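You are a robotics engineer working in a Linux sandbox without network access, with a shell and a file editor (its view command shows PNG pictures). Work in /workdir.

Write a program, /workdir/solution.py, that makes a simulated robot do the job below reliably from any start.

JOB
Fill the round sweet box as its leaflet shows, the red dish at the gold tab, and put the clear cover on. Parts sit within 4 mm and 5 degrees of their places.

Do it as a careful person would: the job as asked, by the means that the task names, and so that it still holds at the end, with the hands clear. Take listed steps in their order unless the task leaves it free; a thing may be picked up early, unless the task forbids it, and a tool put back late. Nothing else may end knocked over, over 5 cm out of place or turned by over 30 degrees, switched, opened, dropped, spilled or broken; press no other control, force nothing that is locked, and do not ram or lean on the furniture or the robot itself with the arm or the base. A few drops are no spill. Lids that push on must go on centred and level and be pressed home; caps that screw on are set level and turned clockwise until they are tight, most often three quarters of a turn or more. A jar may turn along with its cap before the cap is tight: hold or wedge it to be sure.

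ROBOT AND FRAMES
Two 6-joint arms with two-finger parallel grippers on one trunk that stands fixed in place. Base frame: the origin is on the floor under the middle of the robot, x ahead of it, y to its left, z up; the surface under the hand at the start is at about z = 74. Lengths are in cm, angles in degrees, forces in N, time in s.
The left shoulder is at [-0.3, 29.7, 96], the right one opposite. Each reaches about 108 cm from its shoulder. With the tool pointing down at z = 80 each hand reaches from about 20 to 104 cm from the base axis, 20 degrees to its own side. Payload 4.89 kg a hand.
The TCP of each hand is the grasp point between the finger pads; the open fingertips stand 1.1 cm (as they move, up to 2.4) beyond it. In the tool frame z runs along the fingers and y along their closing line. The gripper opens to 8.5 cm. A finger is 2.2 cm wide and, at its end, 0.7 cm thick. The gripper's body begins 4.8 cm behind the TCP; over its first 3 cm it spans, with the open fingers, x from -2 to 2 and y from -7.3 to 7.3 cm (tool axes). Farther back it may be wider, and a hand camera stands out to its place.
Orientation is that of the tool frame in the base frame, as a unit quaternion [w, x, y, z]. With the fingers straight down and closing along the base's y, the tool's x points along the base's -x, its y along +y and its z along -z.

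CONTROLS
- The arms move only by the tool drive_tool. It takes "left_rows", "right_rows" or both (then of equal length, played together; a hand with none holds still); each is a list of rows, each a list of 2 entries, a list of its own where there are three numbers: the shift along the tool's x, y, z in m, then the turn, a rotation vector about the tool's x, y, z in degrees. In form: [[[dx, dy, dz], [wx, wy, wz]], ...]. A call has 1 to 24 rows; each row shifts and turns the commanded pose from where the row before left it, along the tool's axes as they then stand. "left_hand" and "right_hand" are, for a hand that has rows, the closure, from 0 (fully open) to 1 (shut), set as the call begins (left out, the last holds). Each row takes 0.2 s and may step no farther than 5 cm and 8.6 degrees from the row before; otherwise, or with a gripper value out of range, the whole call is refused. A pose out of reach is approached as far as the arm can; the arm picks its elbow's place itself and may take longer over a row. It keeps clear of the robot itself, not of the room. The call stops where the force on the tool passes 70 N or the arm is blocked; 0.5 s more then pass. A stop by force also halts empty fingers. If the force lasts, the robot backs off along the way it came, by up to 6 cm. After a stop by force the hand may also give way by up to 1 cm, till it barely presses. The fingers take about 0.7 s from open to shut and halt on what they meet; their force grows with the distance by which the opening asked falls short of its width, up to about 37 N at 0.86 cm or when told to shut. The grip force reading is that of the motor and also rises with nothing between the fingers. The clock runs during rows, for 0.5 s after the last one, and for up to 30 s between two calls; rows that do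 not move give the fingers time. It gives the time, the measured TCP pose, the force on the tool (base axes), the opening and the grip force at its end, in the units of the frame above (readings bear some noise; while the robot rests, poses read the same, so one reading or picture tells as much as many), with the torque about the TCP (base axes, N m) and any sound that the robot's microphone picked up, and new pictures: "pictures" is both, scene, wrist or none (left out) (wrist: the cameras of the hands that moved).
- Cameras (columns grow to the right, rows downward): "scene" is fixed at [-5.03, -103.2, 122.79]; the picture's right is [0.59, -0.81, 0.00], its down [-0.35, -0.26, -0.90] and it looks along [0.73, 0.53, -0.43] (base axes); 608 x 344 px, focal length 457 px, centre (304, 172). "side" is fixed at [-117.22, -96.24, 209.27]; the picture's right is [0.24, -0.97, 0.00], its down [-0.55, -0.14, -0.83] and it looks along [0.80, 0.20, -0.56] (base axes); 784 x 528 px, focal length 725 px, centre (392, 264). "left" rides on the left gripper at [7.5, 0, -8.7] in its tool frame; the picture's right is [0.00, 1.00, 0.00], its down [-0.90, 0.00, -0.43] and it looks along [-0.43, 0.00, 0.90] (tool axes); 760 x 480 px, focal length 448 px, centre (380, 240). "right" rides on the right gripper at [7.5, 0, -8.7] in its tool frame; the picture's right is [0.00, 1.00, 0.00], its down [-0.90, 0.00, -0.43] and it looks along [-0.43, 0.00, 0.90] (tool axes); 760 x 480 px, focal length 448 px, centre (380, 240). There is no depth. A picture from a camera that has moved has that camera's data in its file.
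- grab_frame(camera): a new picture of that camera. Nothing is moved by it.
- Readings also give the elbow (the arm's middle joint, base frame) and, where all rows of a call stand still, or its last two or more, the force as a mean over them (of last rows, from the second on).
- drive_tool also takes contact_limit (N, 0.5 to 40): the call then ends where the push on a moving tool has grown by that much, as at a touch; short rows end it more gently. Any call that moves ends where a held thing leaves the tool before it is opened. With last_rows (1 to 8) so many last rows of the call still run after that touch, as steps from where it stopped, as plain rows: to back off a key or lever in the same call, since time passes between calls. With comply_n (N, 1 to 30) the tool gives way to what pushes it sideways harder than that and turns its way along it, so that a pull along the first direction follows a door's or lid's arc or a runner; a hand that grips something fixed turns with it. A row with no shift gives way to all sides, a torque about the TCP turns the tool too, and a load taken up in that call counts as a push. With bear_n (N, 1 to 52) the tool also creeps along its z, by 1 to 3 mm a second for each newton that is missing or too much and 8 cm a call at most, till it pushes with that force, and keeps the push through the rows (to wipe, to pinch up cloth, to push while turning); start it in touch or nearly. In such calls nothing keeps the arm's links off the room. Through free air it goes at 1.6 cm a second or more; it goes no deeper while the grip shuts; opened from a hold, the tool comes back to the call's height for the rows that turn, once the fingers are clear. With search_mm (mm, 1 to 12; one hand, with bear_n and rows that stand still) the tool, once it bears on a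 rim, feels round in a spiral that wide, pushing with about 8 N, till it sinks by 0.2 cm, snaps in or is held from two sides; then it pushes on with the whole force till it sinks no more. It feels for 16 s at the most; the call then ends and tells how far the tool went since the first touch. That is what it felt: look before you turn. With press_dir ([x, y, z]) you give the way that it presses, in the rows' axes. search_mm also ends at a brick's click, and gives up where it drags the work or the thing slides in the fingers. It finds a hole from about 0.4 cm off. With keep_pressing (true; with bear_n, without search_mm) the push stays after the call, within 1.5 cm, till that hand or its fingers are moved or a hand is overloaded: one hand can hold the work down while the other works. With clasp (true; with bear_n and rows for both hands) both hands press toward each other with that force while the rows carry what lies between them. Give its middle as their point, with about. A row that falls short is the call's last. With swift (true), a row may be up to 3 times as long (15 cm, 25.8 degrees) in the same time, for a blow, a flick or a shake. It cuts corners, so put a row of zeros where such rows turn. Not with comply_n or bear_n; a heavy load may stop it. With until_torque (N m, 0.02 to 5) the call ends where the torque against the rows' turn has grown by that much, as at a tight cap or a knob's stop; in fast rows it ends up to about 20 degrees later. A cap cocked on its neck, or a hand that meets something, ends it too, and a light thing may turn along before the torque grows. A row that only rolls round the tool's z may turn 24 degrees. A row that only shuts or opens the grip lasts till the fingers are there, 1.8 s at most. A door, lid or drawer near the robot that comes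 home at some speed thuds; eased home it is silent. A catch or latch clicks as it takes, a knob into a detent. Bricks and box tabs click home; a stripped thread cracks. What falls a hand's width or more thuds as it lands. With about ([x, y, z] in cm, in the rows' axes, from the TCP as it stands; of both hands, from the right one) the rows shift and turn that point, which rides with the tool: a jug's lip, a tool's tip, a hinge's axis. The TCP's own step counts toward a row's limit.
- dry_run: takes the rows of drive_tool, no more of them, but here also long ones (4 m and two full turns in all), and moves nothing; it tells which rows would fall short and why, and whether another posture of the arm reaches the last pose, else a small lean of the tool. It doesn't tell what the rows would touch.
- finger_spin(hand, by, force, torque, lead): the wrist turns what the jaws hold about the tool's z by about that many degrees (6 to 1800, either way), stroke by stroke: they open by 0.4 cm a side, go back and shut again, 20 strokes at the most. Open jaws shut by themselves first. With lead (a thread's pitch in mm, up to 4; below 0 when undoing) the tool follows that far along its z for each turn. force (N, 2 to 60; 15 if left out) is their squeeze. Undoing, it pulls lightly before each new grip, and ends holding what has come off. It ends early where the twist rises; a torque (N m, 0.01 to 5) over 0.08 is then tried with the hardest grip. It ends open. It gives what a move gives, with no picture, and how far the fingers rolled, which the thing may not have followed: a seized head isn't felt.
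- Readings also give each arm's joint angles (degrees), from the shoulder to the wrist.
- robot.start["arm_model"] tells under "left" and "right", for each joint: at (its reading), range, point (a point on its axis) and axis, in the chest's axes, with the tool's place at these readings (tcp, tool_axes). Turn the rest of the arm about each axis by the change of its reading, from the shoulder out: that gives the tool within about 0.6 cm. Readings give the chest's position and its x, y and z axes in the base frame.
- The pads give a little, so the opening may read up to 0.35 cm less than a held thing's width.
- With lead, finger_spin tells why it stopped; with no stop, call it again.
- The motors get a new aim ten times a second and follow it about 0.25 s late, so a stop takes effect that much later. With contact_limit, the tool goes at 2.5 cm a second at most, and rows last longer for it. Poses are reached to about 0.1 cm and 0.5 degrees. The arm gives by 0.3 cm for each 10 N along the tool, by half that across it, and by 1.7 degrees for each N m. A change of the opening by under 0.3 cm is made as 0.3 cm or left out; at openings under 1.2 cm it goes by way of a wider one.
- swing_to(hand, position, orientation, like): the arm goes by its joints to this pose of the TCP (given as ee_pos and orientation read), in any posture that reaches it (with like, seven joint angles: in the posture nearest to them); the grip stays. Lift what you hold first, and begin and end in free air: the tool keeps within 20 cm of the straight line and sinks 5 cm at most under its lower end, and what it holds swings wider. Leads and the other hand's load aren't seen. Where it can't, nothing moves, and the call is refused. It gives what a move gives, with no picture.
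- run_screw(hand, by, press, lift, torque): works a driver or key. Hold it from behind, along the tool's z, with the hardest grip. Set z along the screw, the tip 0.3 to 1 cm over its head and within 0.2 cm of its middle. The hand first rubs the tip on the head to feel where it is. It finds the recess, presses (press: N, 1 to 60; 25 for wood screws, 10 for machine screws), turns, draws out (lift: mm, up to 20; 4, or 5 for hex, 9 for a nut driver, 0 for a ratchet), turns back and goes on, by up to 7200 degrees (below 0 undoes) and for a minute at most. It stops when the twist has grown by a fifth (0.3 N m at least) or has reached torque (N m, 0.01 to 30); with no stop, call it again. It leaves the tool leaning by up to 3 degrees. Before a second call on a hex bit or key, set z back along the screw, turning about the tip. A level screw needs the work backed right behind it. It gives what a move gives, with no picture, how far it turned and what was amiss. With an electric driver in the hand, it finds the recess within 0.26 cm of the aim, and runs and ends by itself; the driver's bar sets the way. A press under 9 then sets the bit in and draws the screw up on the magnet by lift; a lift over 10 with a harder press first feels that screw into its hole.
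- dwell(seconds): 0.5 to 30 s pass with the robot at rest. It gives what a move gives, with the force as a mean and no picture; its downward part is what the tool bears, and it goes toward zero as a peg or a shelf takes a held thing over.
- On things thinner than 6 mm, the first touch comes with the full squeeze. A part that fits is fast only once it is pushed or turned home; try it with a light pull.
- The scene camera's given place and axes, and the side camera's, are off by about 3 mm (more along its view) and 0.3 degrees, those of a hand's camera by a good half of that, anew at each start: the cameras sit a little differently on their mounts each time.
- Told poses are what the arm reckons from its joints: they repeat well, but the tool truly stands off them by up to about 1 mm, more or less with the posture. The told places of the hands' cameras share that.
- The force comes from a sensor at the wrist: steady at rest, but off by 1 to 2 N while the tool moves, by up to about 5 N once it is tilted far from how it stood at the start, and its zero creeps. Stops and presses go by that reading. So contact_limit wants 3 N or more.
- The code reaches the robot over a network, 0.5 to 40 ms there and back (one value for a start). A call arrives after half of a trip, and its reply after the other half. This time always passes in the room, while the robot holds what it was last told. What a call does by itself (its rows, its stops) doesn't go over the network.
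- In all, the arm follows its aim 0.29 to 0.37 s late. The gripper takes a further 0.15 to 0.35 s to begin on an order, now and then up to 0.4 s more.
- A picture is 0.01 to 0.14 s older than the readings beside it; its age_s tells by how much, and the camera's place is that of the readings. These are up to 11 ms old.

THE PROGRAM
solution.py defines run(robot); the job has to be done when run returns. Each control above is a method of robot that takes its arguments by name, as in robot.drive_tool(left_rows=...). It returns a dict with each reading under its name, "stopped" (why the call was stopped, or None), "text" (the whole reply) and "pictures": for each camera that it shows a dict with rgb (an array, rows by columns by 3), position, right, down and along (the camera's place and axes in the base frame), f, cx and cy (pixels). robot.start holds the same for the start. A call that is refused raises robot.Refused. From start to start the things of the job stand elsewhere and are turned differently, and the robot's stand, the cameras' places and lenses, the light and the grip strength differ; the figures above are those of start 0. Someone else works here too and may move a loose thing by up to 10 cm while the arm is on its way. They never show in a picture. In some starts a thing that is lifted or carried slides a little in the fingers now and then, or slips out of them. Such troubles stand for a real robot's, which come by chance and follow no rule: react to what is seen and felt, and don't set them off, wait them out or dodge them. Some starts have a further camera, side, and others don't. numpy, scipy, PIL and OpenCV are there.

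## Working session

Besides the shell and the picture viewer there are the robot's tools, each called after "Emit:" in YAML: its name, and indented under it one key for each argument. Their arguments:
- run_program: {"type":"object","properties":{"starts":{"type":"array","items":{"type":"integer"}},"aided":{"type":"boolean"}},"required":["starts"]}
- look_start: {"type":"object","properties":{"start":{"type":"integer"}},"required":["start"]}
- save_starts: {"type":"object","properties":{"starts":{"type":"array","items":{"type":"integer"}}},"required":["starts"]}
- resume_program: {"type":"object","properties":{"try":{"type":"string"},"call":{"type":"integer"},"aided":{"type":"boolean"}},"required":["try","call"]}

Start 0 reads:
time: 0.0
left_ee_pos: [56.03, 1.39, 108.53]
left_orientation: [0.0, -0.001, 1.0, 0.0]
left_ft_force: [0.0, 0.0, 0.0]
left_ft_torque: [0.0, 0.0, 0.0]
left_finger_gap: 8.51
left_grasp_force: 0.0
left_joint angles: [27.1, 19.2, 0.0, 75.7, 94.9, 90.0, 27.1]
left_elbow: [18.11, 35.0, 136.11]
right_ee_pos: [41.33, -50.56, 108.11]
right_orientation: [-0.001, 0.001, 1.0, 0.0]
right_ft_force: [0.0, 0.0, 0.0]
right_ft_torque: [0.0, 0.0, 0.0]
right_finger_gap: 8.51
right_grasp_force: 0.1
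right_joint angles: [-35.3, -21.0, 0.0, 115.9, 94.8, 90.0, -35.2]
right_elbow: [-5.99, -32.6, 135.68]
chest position: [-0.01, 0.01, 95.99]
chest axes: [[1.0, 0.0004, 0.0], [-0.0004, 1.0, 0.0], [0.0, 0.0, 1.0]]
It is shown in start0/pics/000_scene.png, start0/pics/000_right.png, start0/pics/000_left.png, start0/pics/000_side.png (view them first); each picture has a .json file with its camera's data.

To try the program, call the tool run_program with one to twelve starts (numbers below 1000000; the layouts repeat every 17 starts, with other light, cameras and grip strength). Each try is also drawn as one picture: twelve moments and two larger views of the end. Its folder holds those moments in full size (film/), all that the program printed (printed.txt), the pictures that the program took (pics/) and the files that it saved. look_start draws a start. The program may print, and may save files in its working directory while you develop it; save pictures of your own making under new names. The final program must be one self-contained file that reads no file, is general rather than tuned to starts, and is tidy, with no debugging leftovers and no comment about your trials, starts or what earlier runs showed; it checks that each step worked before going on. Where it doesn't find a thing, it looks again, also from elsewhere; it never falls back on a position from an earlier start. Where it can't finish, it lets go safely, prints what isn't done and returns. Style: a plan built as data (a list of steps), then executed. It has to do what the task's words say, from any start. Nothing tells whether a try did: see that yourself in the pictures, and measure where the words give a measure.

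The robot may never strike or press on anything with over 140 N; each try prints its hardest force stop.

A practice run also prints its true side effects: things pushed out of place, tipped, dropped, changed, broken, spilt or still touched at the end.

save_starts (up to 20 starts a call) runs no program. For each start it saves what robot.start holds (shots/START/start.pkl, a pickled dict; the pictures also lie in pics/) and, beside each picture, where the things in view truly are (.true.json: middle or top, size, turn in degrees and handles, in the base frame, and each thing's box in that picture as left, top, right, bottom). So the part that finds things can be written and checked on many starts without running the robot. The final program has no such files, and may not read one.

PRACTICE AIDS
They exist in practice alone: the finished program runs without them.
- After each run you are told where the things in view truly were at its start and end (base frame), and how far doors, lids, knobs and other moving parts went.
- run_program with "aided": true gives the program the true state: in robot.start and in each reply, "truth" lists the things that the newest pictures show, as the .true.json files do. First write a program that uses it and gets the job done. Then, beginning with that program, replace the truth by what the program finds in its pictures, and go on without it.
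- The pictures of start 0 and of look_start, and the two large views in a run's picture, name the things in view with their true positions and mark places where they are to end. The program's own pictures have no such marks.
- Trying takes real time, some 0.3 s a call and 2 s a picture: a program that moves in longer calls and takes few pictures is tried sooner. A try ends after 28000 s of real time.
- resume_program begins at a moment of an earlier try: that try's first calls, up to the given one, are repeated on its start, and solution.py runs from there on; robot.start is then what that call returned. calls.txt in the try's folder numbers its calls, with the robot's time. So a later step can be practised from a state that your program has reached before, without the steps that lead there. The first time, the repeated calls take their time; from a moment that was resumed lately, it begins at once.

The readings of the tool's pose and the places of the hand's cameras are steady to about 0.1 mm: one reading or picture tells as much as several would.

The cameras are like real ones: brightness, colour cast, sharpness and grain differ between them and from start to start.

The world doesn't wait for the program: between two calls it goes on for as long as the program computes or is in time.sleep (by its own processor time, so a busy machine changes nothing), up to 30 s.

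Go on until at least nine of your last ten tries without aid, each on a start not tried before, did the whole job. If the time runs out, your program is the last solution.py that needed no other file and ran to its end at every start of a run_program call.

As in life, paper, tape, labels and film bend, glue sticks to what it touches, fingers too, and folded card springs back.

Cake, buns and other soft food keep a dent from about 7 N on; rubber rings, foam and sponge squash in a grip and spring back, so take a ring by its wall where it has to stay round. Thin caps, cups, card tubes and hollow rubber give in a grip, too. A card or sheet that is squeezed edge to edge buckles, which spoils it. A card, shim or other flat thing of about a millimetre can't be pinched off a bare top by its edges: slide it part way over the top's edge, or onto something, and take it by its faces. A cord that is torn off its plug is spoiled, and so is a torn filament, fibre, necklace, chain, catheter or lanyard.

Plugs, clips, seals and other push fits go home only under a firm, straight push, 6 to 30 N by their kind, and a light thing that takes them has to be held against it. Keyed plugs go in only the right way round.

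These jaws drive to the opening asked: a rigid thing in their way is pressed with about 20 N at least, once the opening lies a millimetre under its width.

```bash
cd /workdir; ls -laR . | head -50; for f in start0/pics/*.json; do echo $f; cat $f; echo; done
```

```text
.:
total 16
drwxr-xr-x  4 agent agent 4096 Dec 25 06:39 .
drwxr-xr-x 22 root  root  4096 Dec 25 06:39 ..
drwxr-xr-x  2 agent agent 4096 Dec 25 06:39 pics
drwxr-xr-x  3 agent agent 4096 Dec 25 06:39 start0

./pics:
total 8
drwxr-xr-x 2 agent agent 4096 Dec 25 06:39 .
drwxr-xr-x 4 agent agent 4096 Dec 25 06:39 ..

./start0:
total 12
drwxr-xr-x 3 agent agent 4096 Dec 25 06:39 .
drwxr-xr-x 4 agent agent 4096 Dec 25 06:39 ..
drwxr-xr-x 2 agent agent 4096 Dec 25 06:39 pics

./start0/pics:
total 1988
drwxr-xr-x 2 agent agent   4096 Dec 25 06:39 .
drwxr-xr-x 3 agent agent   4096 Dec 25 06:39 ..
-rw-r--r-- 1 agent agent    193 Jan  1  1970 000_left.json
-rw-r--r-- 1 agent agent 440021 Jan  1  1970 000_left.png
-rw-r--r-- 1 agent agent    192 Jan  1  1970 000_right.json
-rw-r--r-- 1 agent agent 513684 Jan  1  1970 000_right.png
-rw-r--r-- 1 agent agent    196 Jan  1  1970 000_scene.json
-rw-r--r-- 1 agent agent 330673 Jan  1  1970 000_scene.png
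-rw-r--r-- 1 agent agent    198 Jan  1  1970 000_side.json
-rw-r--r-- 1 agent agent 719605 Jan  1  1970 000_side.png
start0/pics/000_left.json
{"position": [48.53, 1.32, 117.28], "right": [-0.0008, 1.0, -0.0001], "down": [0.9027, 0.0007, 0.4303], "along": [0.4303, 0.0003, -0.9027], "f": 448.5, "cx": 380.0, "cy": 240.0, "age_s": 0.025}
start0/pics/000_right.json
{"position": [33.78, -50.63, 116.83], "right": [0.0018, 1.0, 0.0008], "down": [0.9029, -0.0019, 0.4299], "along": [0.4299, -0.0, -0.9029], "f": 448.5, "cx": 380.0, "cy": 240.0, "age_s": 0.043}
start0/pics/000_scene.json
{"position": [-5.03, -103.2, 122.79], "right": [0.5886, -0.8084, 0.0], "down": [-0.3515, -0.2559, -0.9005], "along": [0.728, 0.5301, -0.4348], "f": 457.4, "cx": 304.0, "cy": 172.0, "age_s": 0.091}
start0/pics/000_side.json
{"position": [-117.22, -96.24, 209.27], "right": [0.2408, -0.9706, 0.0], "down": [-0.5455, -0.1354, -0.8271], "along": [0.8028, 0.1992, -0.562], "f": 725.3, "cx": 392.0, "cy": 264.0, "age_s": 0.063}
```

View /workdir/start0/pics/000_scene.png

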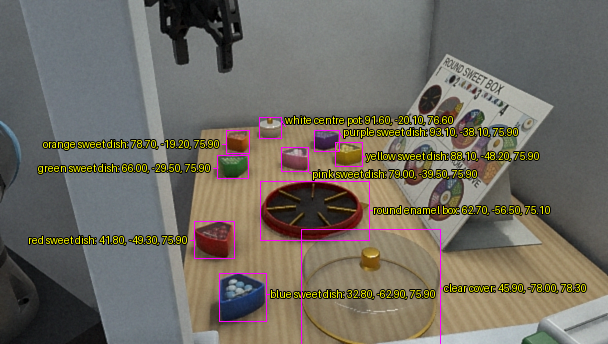

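View /workdir/start0/pics/000_right.png

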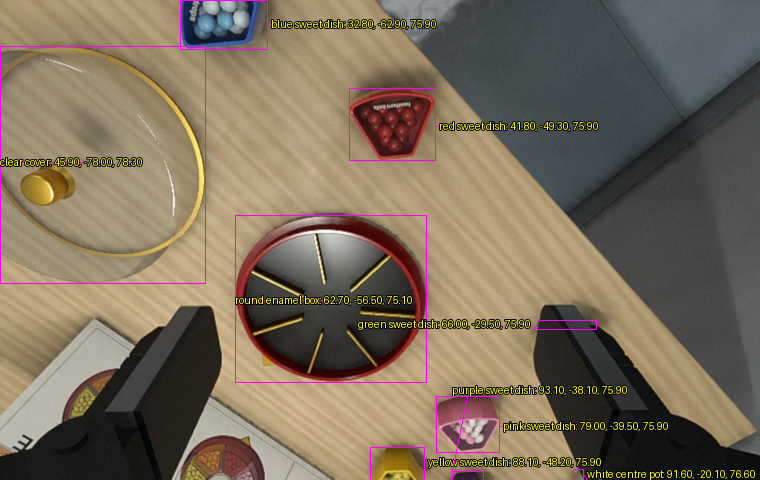

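View /workdir/start0/pics/000_left.png

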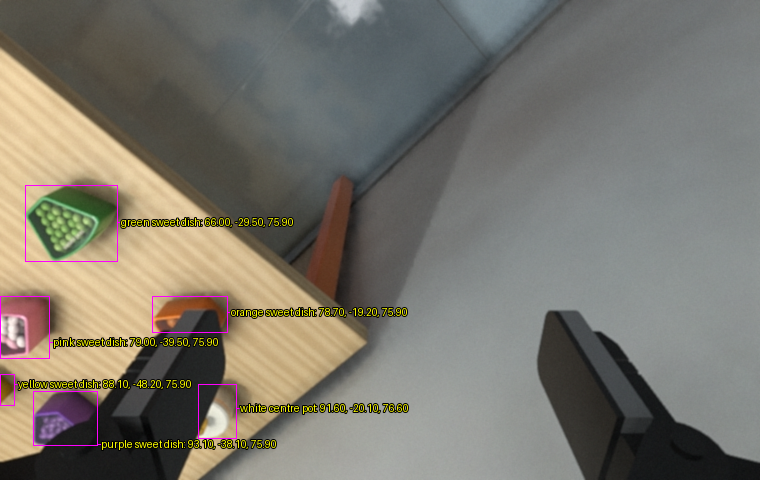

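View /workdir/start0/pics/000_side.png

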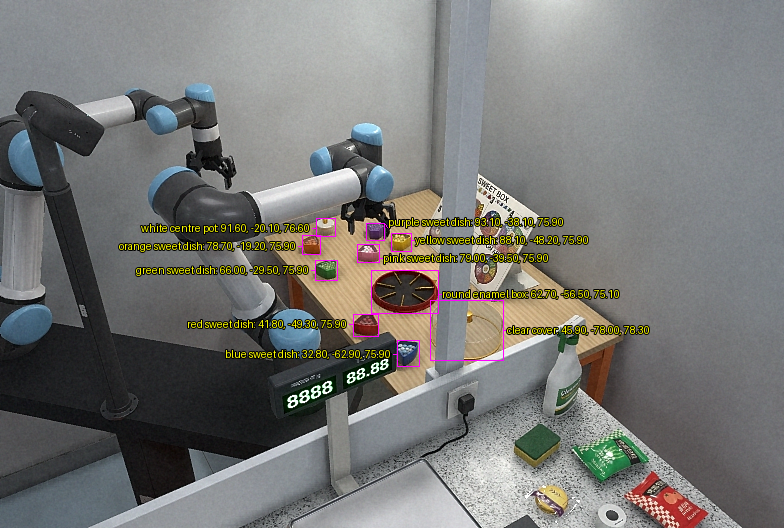

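Emit:
save_starts:
  starts: [0,1,2,3,4,5,6,7,8,9,10,11,12,13,14,15,16]

```text
shots/0: start.pkl, pics/000_scene.true.json, pics/000_right.true.json, pics/000_left.true.json, pics/000_side.true.json
shots/1: start.pkl, pics/000_scene.true.json, pics/000_right.true.json, pics/000_left.true.json, pics/000_side.true.json
shots/2: start.pkl, pics/000_scene.true.json, pics/000_right.true.json, pics/000_left.true.json, pics/000_side.true.json
shots/3: start.pkl, pics/000_scene.true.json, pics/000_right.true.json, pics/000_left.true.json, pics/000_side.true.json
shots/4: start.pkl, pics/000_scene.true.json, pics/000_right.true.json, pics/000_left.true.json, pics/000_side.true.json
shots/5: start.pkl, pics/000_scene.true.json, pics/000_right.true.json, pics/000_left.true.json, pics/000_side.true.json
shots/6: start.pkl, pics/000_scene.true.json, pics/000_right.true.json, pics/000_left.true.json, pics/000_side.true.json
shots/7: start.pkl, pics/000_scene.true.json, pics/000_right.true.json, pics/000_left.true.json, pics/000_side.true.json
shots/8: start.pkl, pics/000_scene.true.json, pics/000_right.true.json, pics/000_left.true.json, pics/000_side.true.json
shots/9: start.pkl, pics/000_scene.true.json, pics/000_right.true.json, pics/000_left.true.json, pics/000_side.true.json
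shots/10: start.pkl, pics/000_scene.true.json, pics/000_right.true.json, pics/000_left.true.json, pics/000_side.true.json
shots/11: start.pkl, pics/000_scene.true.json, pics/000_right.true.json, pics/000_left.true.json, pics/000_side.true.json
shots/12: start.pkl, pics/000_scene.true.json, pics/000_right.true.json, pics/000_left.true.json, pics/000_side.true.json
shots/13: start.pkl, pics/000_scene.true.json, pics/000_right.true.json, pics/000_left.true.json, pics/000_side.true.json
shots/14: start.pkl, pics/000_scene.true.json, pics/000_right.true.json, pics/000_left.true.json, pics/000_side.true.json
shots/15: start.pkl, pics/000_scene.true.json, pics/000_right.true.json, pics/000_left.true.json, pics/000_side.true.json
shots/16: start.pkl, pics/000_scene.true.json, pics/000_right.true.json, pics/000_left.true.json, pics/000_side.true.json
```

```bash
cd /workdir; ls -R shots | head -40; nproc; free -g; python3 -c "import cv2, scipy, numpy, PIL, sys; print(cv2.__version__, scipy.__version__, numpy.__version__, PIL.__version__, sys.version)"; pip list 2>/dev/null
```

```text
shots:
0
1
10
11
12
13
14
15
16
2
3
4
5
6
7
8
9

shots/0:
pics
start.pkl

shots/0/pics:
000_left.json
000_left.png
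000_left.true.json
000_right.json
000_right.png
000_right.true.json
000_scene.json
000_scene.png
000_scene.true.json
000_side.json
000_side.png
000_side.true.json

shots/1:
pics
start.pkl
2
               total        used        free      shared  buff/cache   available
Mem:               3           0           3           0           0           3
Swap:              0           0           0
4.12.0 1.16.1 2.3.5 12.3.0 3.13.15 (main, Aug  5 2026, 12:25:43) [GCC 15.3.0]
```

```bash
cd /workdir; cat shots/0/pics/000_scene.true.json; echo; python3 -c "
import pickle
d=pickle.load(open('shots/0/start.pkl','rb'))
for k,v in d.items():
    if k=='pictures':
        for c,p in v.items(): print(c,{a:(b if a!='rgb' else b.shape) for a,b in p.items()})
    else: print(k,v)
"
```

```text
{"time_s": 0.0, "things": [{"name": "round enamel box", "centre": [62.7, -56.5, 75.1], "size": [21.2, 23.0, 2.3], "yaw": 46.0, "tilt": 0, "foot_top_z": [74.0, 76.3], "box": [260, 181, 369, 240]}, {"name": "red sweet dish", "centre": [41.8, -49.3, 75.9], "size": [7.3, 5.6, 3.8], "yaw": -84.0, "tilt": 0, "foot_top_z": [74.0, 77.8], "box": [194, 221, 234, 258]}, {"name": "orange sweet dish", "centre": [78.7, -19.2, 75.9], "size": [7.3, 5.6, 3.8], "yaw": 33.0, "tilt": 0, "foot_top_z": [74.0, 77.8], "box": [226, 130, 249, 153]}, {"name": "yellow sweet dish", "centre": [88.1, -48.2, 75.9], "size": [7.3, 5.6, 3.8], "yaw": 91.0, "tilt": 0, "foot_top_z": [74.0, 77.8], "box": [335, 142, 362, 166]}, {"name": "green sweet dish", "centre": [66.0, -29.5, 75.9], "size": [7.3, 5.6, 3.8], "yaw": 129.0, "tilt": 0, "foot_top_z": [74.0, 77.8], "box": [217, 155, 248, 178]}, {"name": "blue sweet dish", "centre": [32.8, -62.9, 75.9], "size": [7.3, 5.6, 3.8], "yaw": -21.0, "tilt": 0, "foot_top_z": [74.0, 77.8], "box":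 [219, 273, 266, 321]}, {"name": "purple sweet dish", "centre": [93.1, -38.1, 75.9], "size": [7.3, 5.6, 3.8], "yaw": 97.0, "tilt": 0, "foot_top_z": [74.0, 77.8], "box": [314, 130, 339, 151]}, {"name": "pink sweet dish", "centre": [79.0, -39.5, 75.9], "size": [7.3, 5.6, 3.8], "yaw": -81.0, "tilt": 0, "foot_top_z": [74.0, 77.8], "box": [281, 147, 308, 171]}, {"name": "white centre pot", "centre": [91.6, -20.1, 76.6], "size": [6.4, 6.4, 5.3], "yaw": 107.0, "tilt": 0, "foot_top_z": [74.0, 79.3], "box": [259, 117, 281, 138]}, {"name": "clear cover", "centre": [45.9, -78.0, 78.3], "size": [20.6, 20.6, 8.6], "yaw": -133.0, "tilt": 0, "foot_top_z": [74.0, 82.6], "box": [301, 229, 440, 344]}]}
stopped None
text time: 0.0
left_ee_pos: [56.03, 1.39, 108.53]
left_orientation: [0.0, -0.001, 1.0, 0.0]
left_ft_force: [0.0, 0.0, 0.0]
left_ft_torque: [0.0, 0.0, 0.0]
left_finger_gap: 8.51
left_grasp_force: 0.0
left_joint angles: [27.1, 19.2, 0.0, 75.7, 94.9, 90.0, 27.1]
left_elbow: [18.11, 35.0, 136.11]
right_ee_pos: [41.33, -50.56, 108.11]
right_orientation: [-0.001, 0.001, 1.0, 0.0]
right_ft_force: [0.0, 0.0, 0.0]
right_ft_torque: [0.0, 0.0, 0.0]
right_finger_gap: 8.51
right_grasp_force: 0.1
right_joint angles: [-35.3, -21.0, 0.0, 115.9, 94.8, 90.0, -35.2]
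right_elbow: [-5.99, -32.6, 135.68]
chest position: [-0.01, 0.01, 95.99]
chest axes: [[1.0, 0.0004, 0.0], [-0.0004, 1.0, 0.0], [0.0, 0.0, 1.0]]
time 0.0
left_ee_pos [56.03, 1.39, 108.53]
left_orientation [0.0, -0.001, 1.0, 0.0]
left_ft_force [0.0, 0.0, 0.0]
left_ft_torque [0.0, 0.0, 0.0]
left_finger_gap 8.51
left_grasp_force 0.0
left_joint angles [27.1, 19.2, 0.0, 75.7, 94.9, 90.0, 27.1]
left_elbow [18.11, 35.0, 136.11]
right_ee_pos [41.33, -50.56, 108.11]
right_orientation [-0.001, 0.001, 1.0, 0.0]
right_ft_force [0.0, 0.0, 0.0]
right_ft_torque [0.0, 0.0, 0.0]
right_finger_gap 8.51
right_grasp_force 0.1
right_joint angles [-35.3, -21.0, 0.0, 115.9, 94.8, 90.0, -35.2]
right_elbow [-5.99, -32.6, 135.68]
chest position [-0.01, 0.01, 95.99]
chest axes [[1.0, 0.0004, 0.0], [-0.0004, 1.0, 0.0], [0.0, 0.0, 1.0]]
scene {'position': array([  -5.03, -103.2 ,  122.79]), 'right': array([ 0.5886, -0.8084,  0.    ]), 'down': array([-0.3515, -0.2559, -0.9005]), 'along': array([ 0.728 ,  0.5301, -0.4348]), 'f': 457.4, 'cx': 304.0, 'cy': 172.0, 'age_s': 0.091, 'rgb': (344, 608, 3)}
right {'position': array([ 33.78, -50.63, 116.83]), 'right': array([1.8e-03, 1.0e+00, 8.0e-04]), 'down': array([ 0.9029, -0.0019,  0.4299]), 'along': array([ 0.4299, -0.    , -0.9029]), 'f': 448.5, 'cx': 380.0, 'cy': 240.0, 'age_s': 0.043, 'rgb': (480, 760, 3)}
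left {'position': array([ 48.53,   1.32, 117.28]), 'right': array([-8.e-04,  1.e+00, -1.e-04]), 'down': array([9.027e-01, 7.000e-04, 4.303e-01]), 'along': array([ 4.303e-01,  3.000e-04, -9.027e-01]), 'f': 448.5, 'cx': 380.0, 'cy': 240.0, 'age_s': 0.025, 'rgb': (480, 760, 3)}
side {'position': array([-117.22,  -96.24,  209.27]), 'right': array([ 0.2408, -0.9706,  0.    ]), 'down': array([-0.5455, -0.1354, -0.8271]), 'along': array([ 0.8028,  0.1992, -0.562 ]), 'f': 725.3, 'cx': 392.0, 'cy': 264.0, 'age_s': 0.063, 'rgb': (528, 784, 3)}
arm_model {'left': {'at': [27.08, 19.25, 0.0, 75.7, 94.91, 90.0, 27.13], 'range': [[-170.0, 170.0], [-95.0, 112.0], [0.0, 0.0], [2.0, 164.0], [-66.0, 273.0], [-170.0, 170.0], [-175.0, 175.0]], 'point': [[6.0, 42.0, 0.0], [-0.28, 29.71, 0.0], [-0.28, 29.71, 0.0], [18.15, 35.0, 40.13], [52.93, 17.22, 36.75], [47.14, 5.91, 36.75], [56.04, 1.36, 26.74]], 'axis': [[0.0, 0.0, -1.0], [0.4553, 0.8903, 0.0], [0.0, 0.0, 0.0], [0.4553, 0.8903, 0.0], [-0.4553, -0.8903, 0.0], [0.8903, -0.4553, -0.0005], [0.0005, -0.0002, 1.0]], 'slides': [False, False, False, False, False, False, False], 'tcp': [56.03, 1.36, 12.54], 'tool_axes': [[-1.0, -0.0008, 0.0005], [-0.0008, 1.0, 0.0002], [-0.0005, 0.0002, -1.0]]}, 'right': {'at': [-35.32, -21.03, 0.0, 115.9, 94.79, 89.99, -35.22], 'range': [[-170.0, 170.0], [-95.0, 112.0], [0.0, 0.0], [2.0, 164.0], [-66.0, 273.0], [-170.0, 170.0], [-175.0, 175.0]], 'point': [[6.0, -42.0, 0.0], [13.98, -30.74, 0.0], [13.98, -30.74, 0.0], [-6.04, -32.61, 39.67], [25.83, -55.19, 36.34], [33.17, -44.83, 36.34], [41.32, -50.6, 26.33]], 'axis': [[0.0, 0.0, 1.0], [0.5781, 0.816, 0.0], [0.0, 0.0, 0.0], [0.5781, 0.816, 0.0], [-0.5781, -0.816, 0.0], [-0.816, 0.5781, 0.0013], [-0.001, 0.0008, -1.0]], 'slides': [False, False, False, False, False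, False, False], 'tcp': [41.31, -50.59, 12.12], 'tool_axes': [[-1.0, 0.0017, 0.001], [0.0017, 1.0, 0.0008], [-0.001, 0.0008, -1.0]]}}
```

```bash
cd /workdir; mkdir -p dev; cat > dev/mont.py <<'E'
import sys
from PIL import Image, ImageDraw
def mont(files, out, cols=3, scale=1.0, labels=None):
    ims=[Image.open(f).convert('RGB') if isinstance(f,str) else Image.fromarray(f) for f in files]
    ims=[i.resize((int(i.width*scale),int(i.height*scale)),Image.LANCZOS) for i in ims]
    w=max(i.width for i in ims);h=max(i.height for i in ims)
    rows=(len(ims)+cols-1)//cols
    M=Image.new('RGB',(w*cols,h*rows))
    for k,i in enumerate(ims):
        M.paste(i,((k%cols)*w,(k//cols)*h))
        t=labels[k] if labels else (files[k][-30:] if isinstance(files[k],str) else str(k))
        ImageDraw.Draw(M).text(((k%cols)*w+3,(k//cols)*h+3),t,fill=(255,255,0))
    M.save(out)
if __name__=='__main__':
    mont(sys.argv[4:],sys.argv[1],int(sys.argv[2]),float(sys.argv[3]))
E
python3 dev/mont.py dev/m1.png 3 1 shots/{0,1,2,3,4,5,6,7,8}/pics/000_scene.png;python3 dev/mont.py dev/m2.png 3 1 shots/{9,10,11,12,13,14,15,16}/pics/000_scene.png
```

```text
(no output)
```

View /workdir/dev/m1.png

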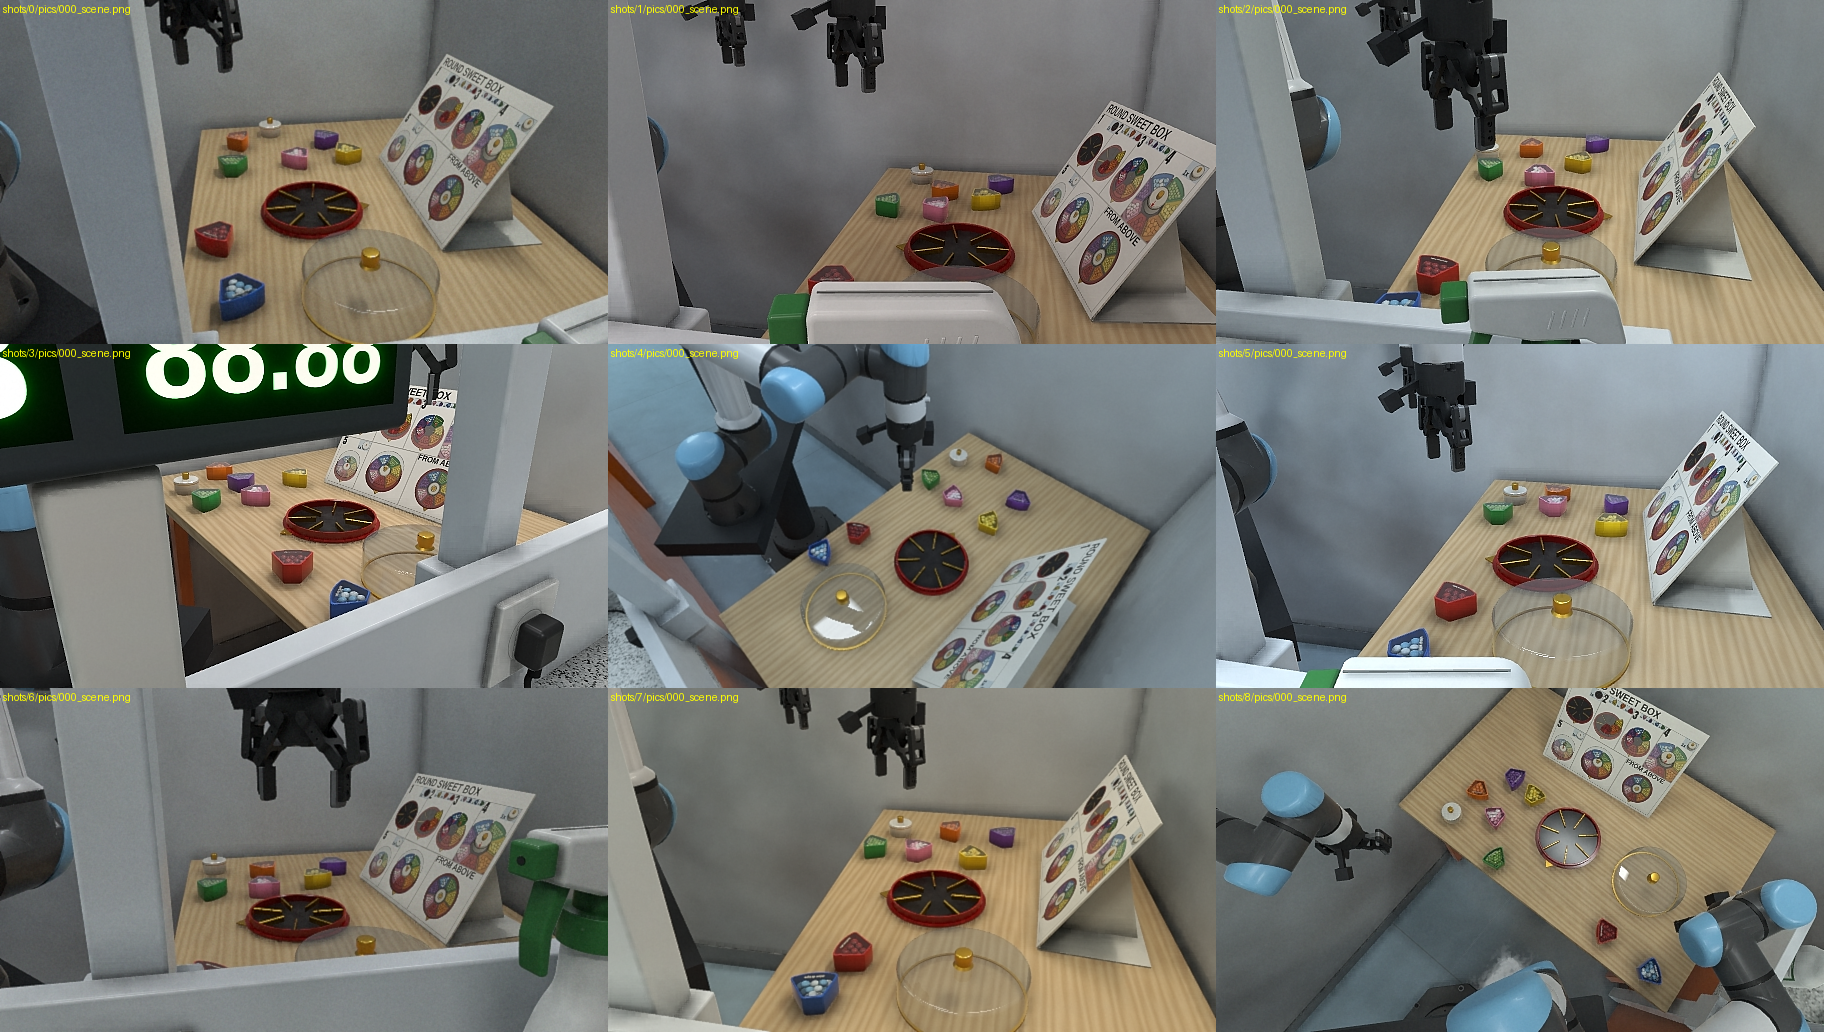

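View /workdir/dev/m2.png

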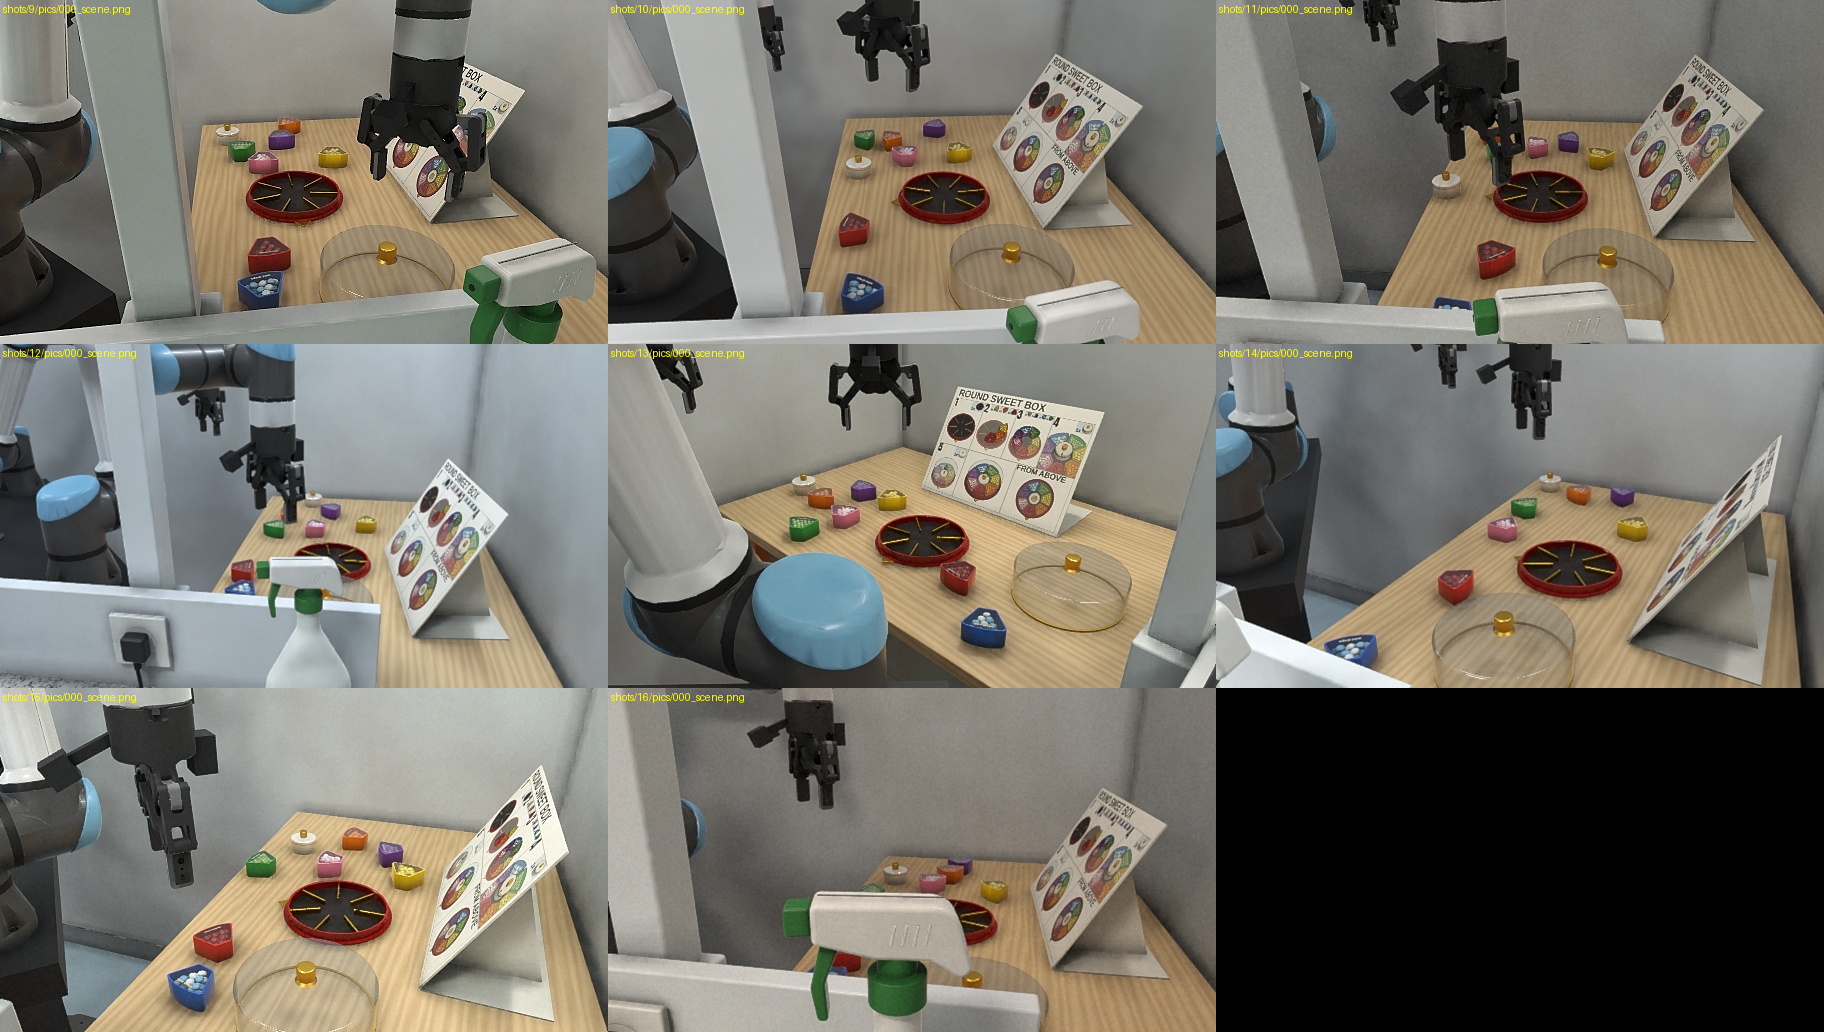

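```bash
cd /workdir; cat > dev/truth.py <<'E'
import json,glob,pickle,sys
import numpy as np
def truth(s):
    T={}
    for f in glob.glob(f'shots/{s}/pics/*.true.json'):
        for t in json.load(open(f))['things']: T[t['name']]=t
    return T
if __name__=='__main__':
  for s in (sys.argv[1:] or range(17)):
    d=pickle.load(open(f'shots/{s}/start.pkl','rb'))
    T=truth(s)
    print(s,'R',d['right_ee_pos'],d['right_orientation'],'L',d['left_ee_pos'],d['chest position'],list(d['pictures']), d['pictures']['right']['f'],d['pictures']['right']['rgb'].shape)
    print('   ',' | '.join(f"{n.split()[0]} {t['centre'][0]:.0f},{t['centre'][1]:.0f} {t['yaw']:.0f}" for n,t in sorted(T.items())), T['round enamel box']['foot_top_z'], {tuple(t['size']) for t in T.values()})
E
python3 dev/truth.py; python3 dev/mont.py dev/m1.png 3 0.8 shots/{0,1,2,3,4,5,6,7,8}/pics/000_right.png;python3 dev/mont.py dev/m2.png 3 0.8 shots/{9,10,11,12,13,14,15,16}/pics/000_right.png
```

```text
0 R [41.33, -50.56, 108.11] [-0.001, 0.001, 1.0, 0.0] L [56.03, 1.39, 108.53] [-0.01, 0.01, 95.99] ['scene', 'right', 'left', 'side'] 448.5 (480, 760, 3)
    blue 33,-63 -21 | clear 46,-78 -133 | green 66,-30 129 | orange 79,-19 33 | pink 79,-40 -81 | purple 93,-38 97 | red 42,-49 -84 | round 63,-56 46 | white 92,-20 107 | yellow 88,-48 91 [74.0, 76.3] {(6.4, 6.4, 5.3), (7.3, 5.6, 3.8), (21.2, 23.0, 2.3), (20.6, 20.6, 8.6)}
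1 R [46.08, -48.18, 107.09] [0.0, 0.0, 1.0, 0.0] L [38.31, -6.24, 108.57] [0.0, 0.0, 96.0] ['scene', 'right', 'left', 'side'] 448.5 (480, 760, 3)
    blue 32,-64 -15 | clear 47,-76 -133 | green 63,-31 56 | orange 80,-31 111 | pink 71,-39 43 | purple 95,-35 -13 | red 37,-55 -34 | round 63,-55 -136 | white 83,-17 11 | yellow 84,-41 -24 [74.0, 76.3] {(6.4, 6.4, 5.3), (7.3, 5.6, 3.8), (21.2, 23.0, 2.3), (20.6, 20.6, 8.6)}
2 R [30.73, -75.04, 104.71] [0.0, -0.001, 1.0, 0.0] L [56.05, 0.62, 103.15] [-0.0, -0.01, 96.0] ['scene', 'right', 'left', 'side'] 448.5 (480, 760, 3)Traceback (most recent call last):
  File "/workdir/dev/truth.py", line 13, in <module>
    print('   ',' | '.join(f"{n.split()[0]} {t['centre'][0]:.0f},{t['centre'][1]:.0f} {t['yaw']:.0f}" for n,t in sorted(T.items())), T['round enamel box']['foot_top_z'], {tuple(t['size']) for t in T.values()})
                ~~~~~~~~~~^^^^^^^^^^^^^^^^^^^^^^^^^^^^^^^^^^^^^^^^^^^^^^^^^^^^^^^^^^^^^^^^^^^^^^^^^^^^^^^^^^^^^^^^^^^^^^^^^^^^^^^^^
  File "/workdir/dev/truth.py", line 13, in <genexpr>
    print('   ',' | '.join(f"{n.split()[0]} {t['centre'][0]:.0f},{t['centre'][1]:.0f} {t['yaw']:.0f}" for n,t in sorted(T.items())), T['round enamel box']['foot_top_z'], {tuple(t['size']) for t in T.values()})
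                                                                                       ~^^^^^^^
KeyError: 'yaw'
```

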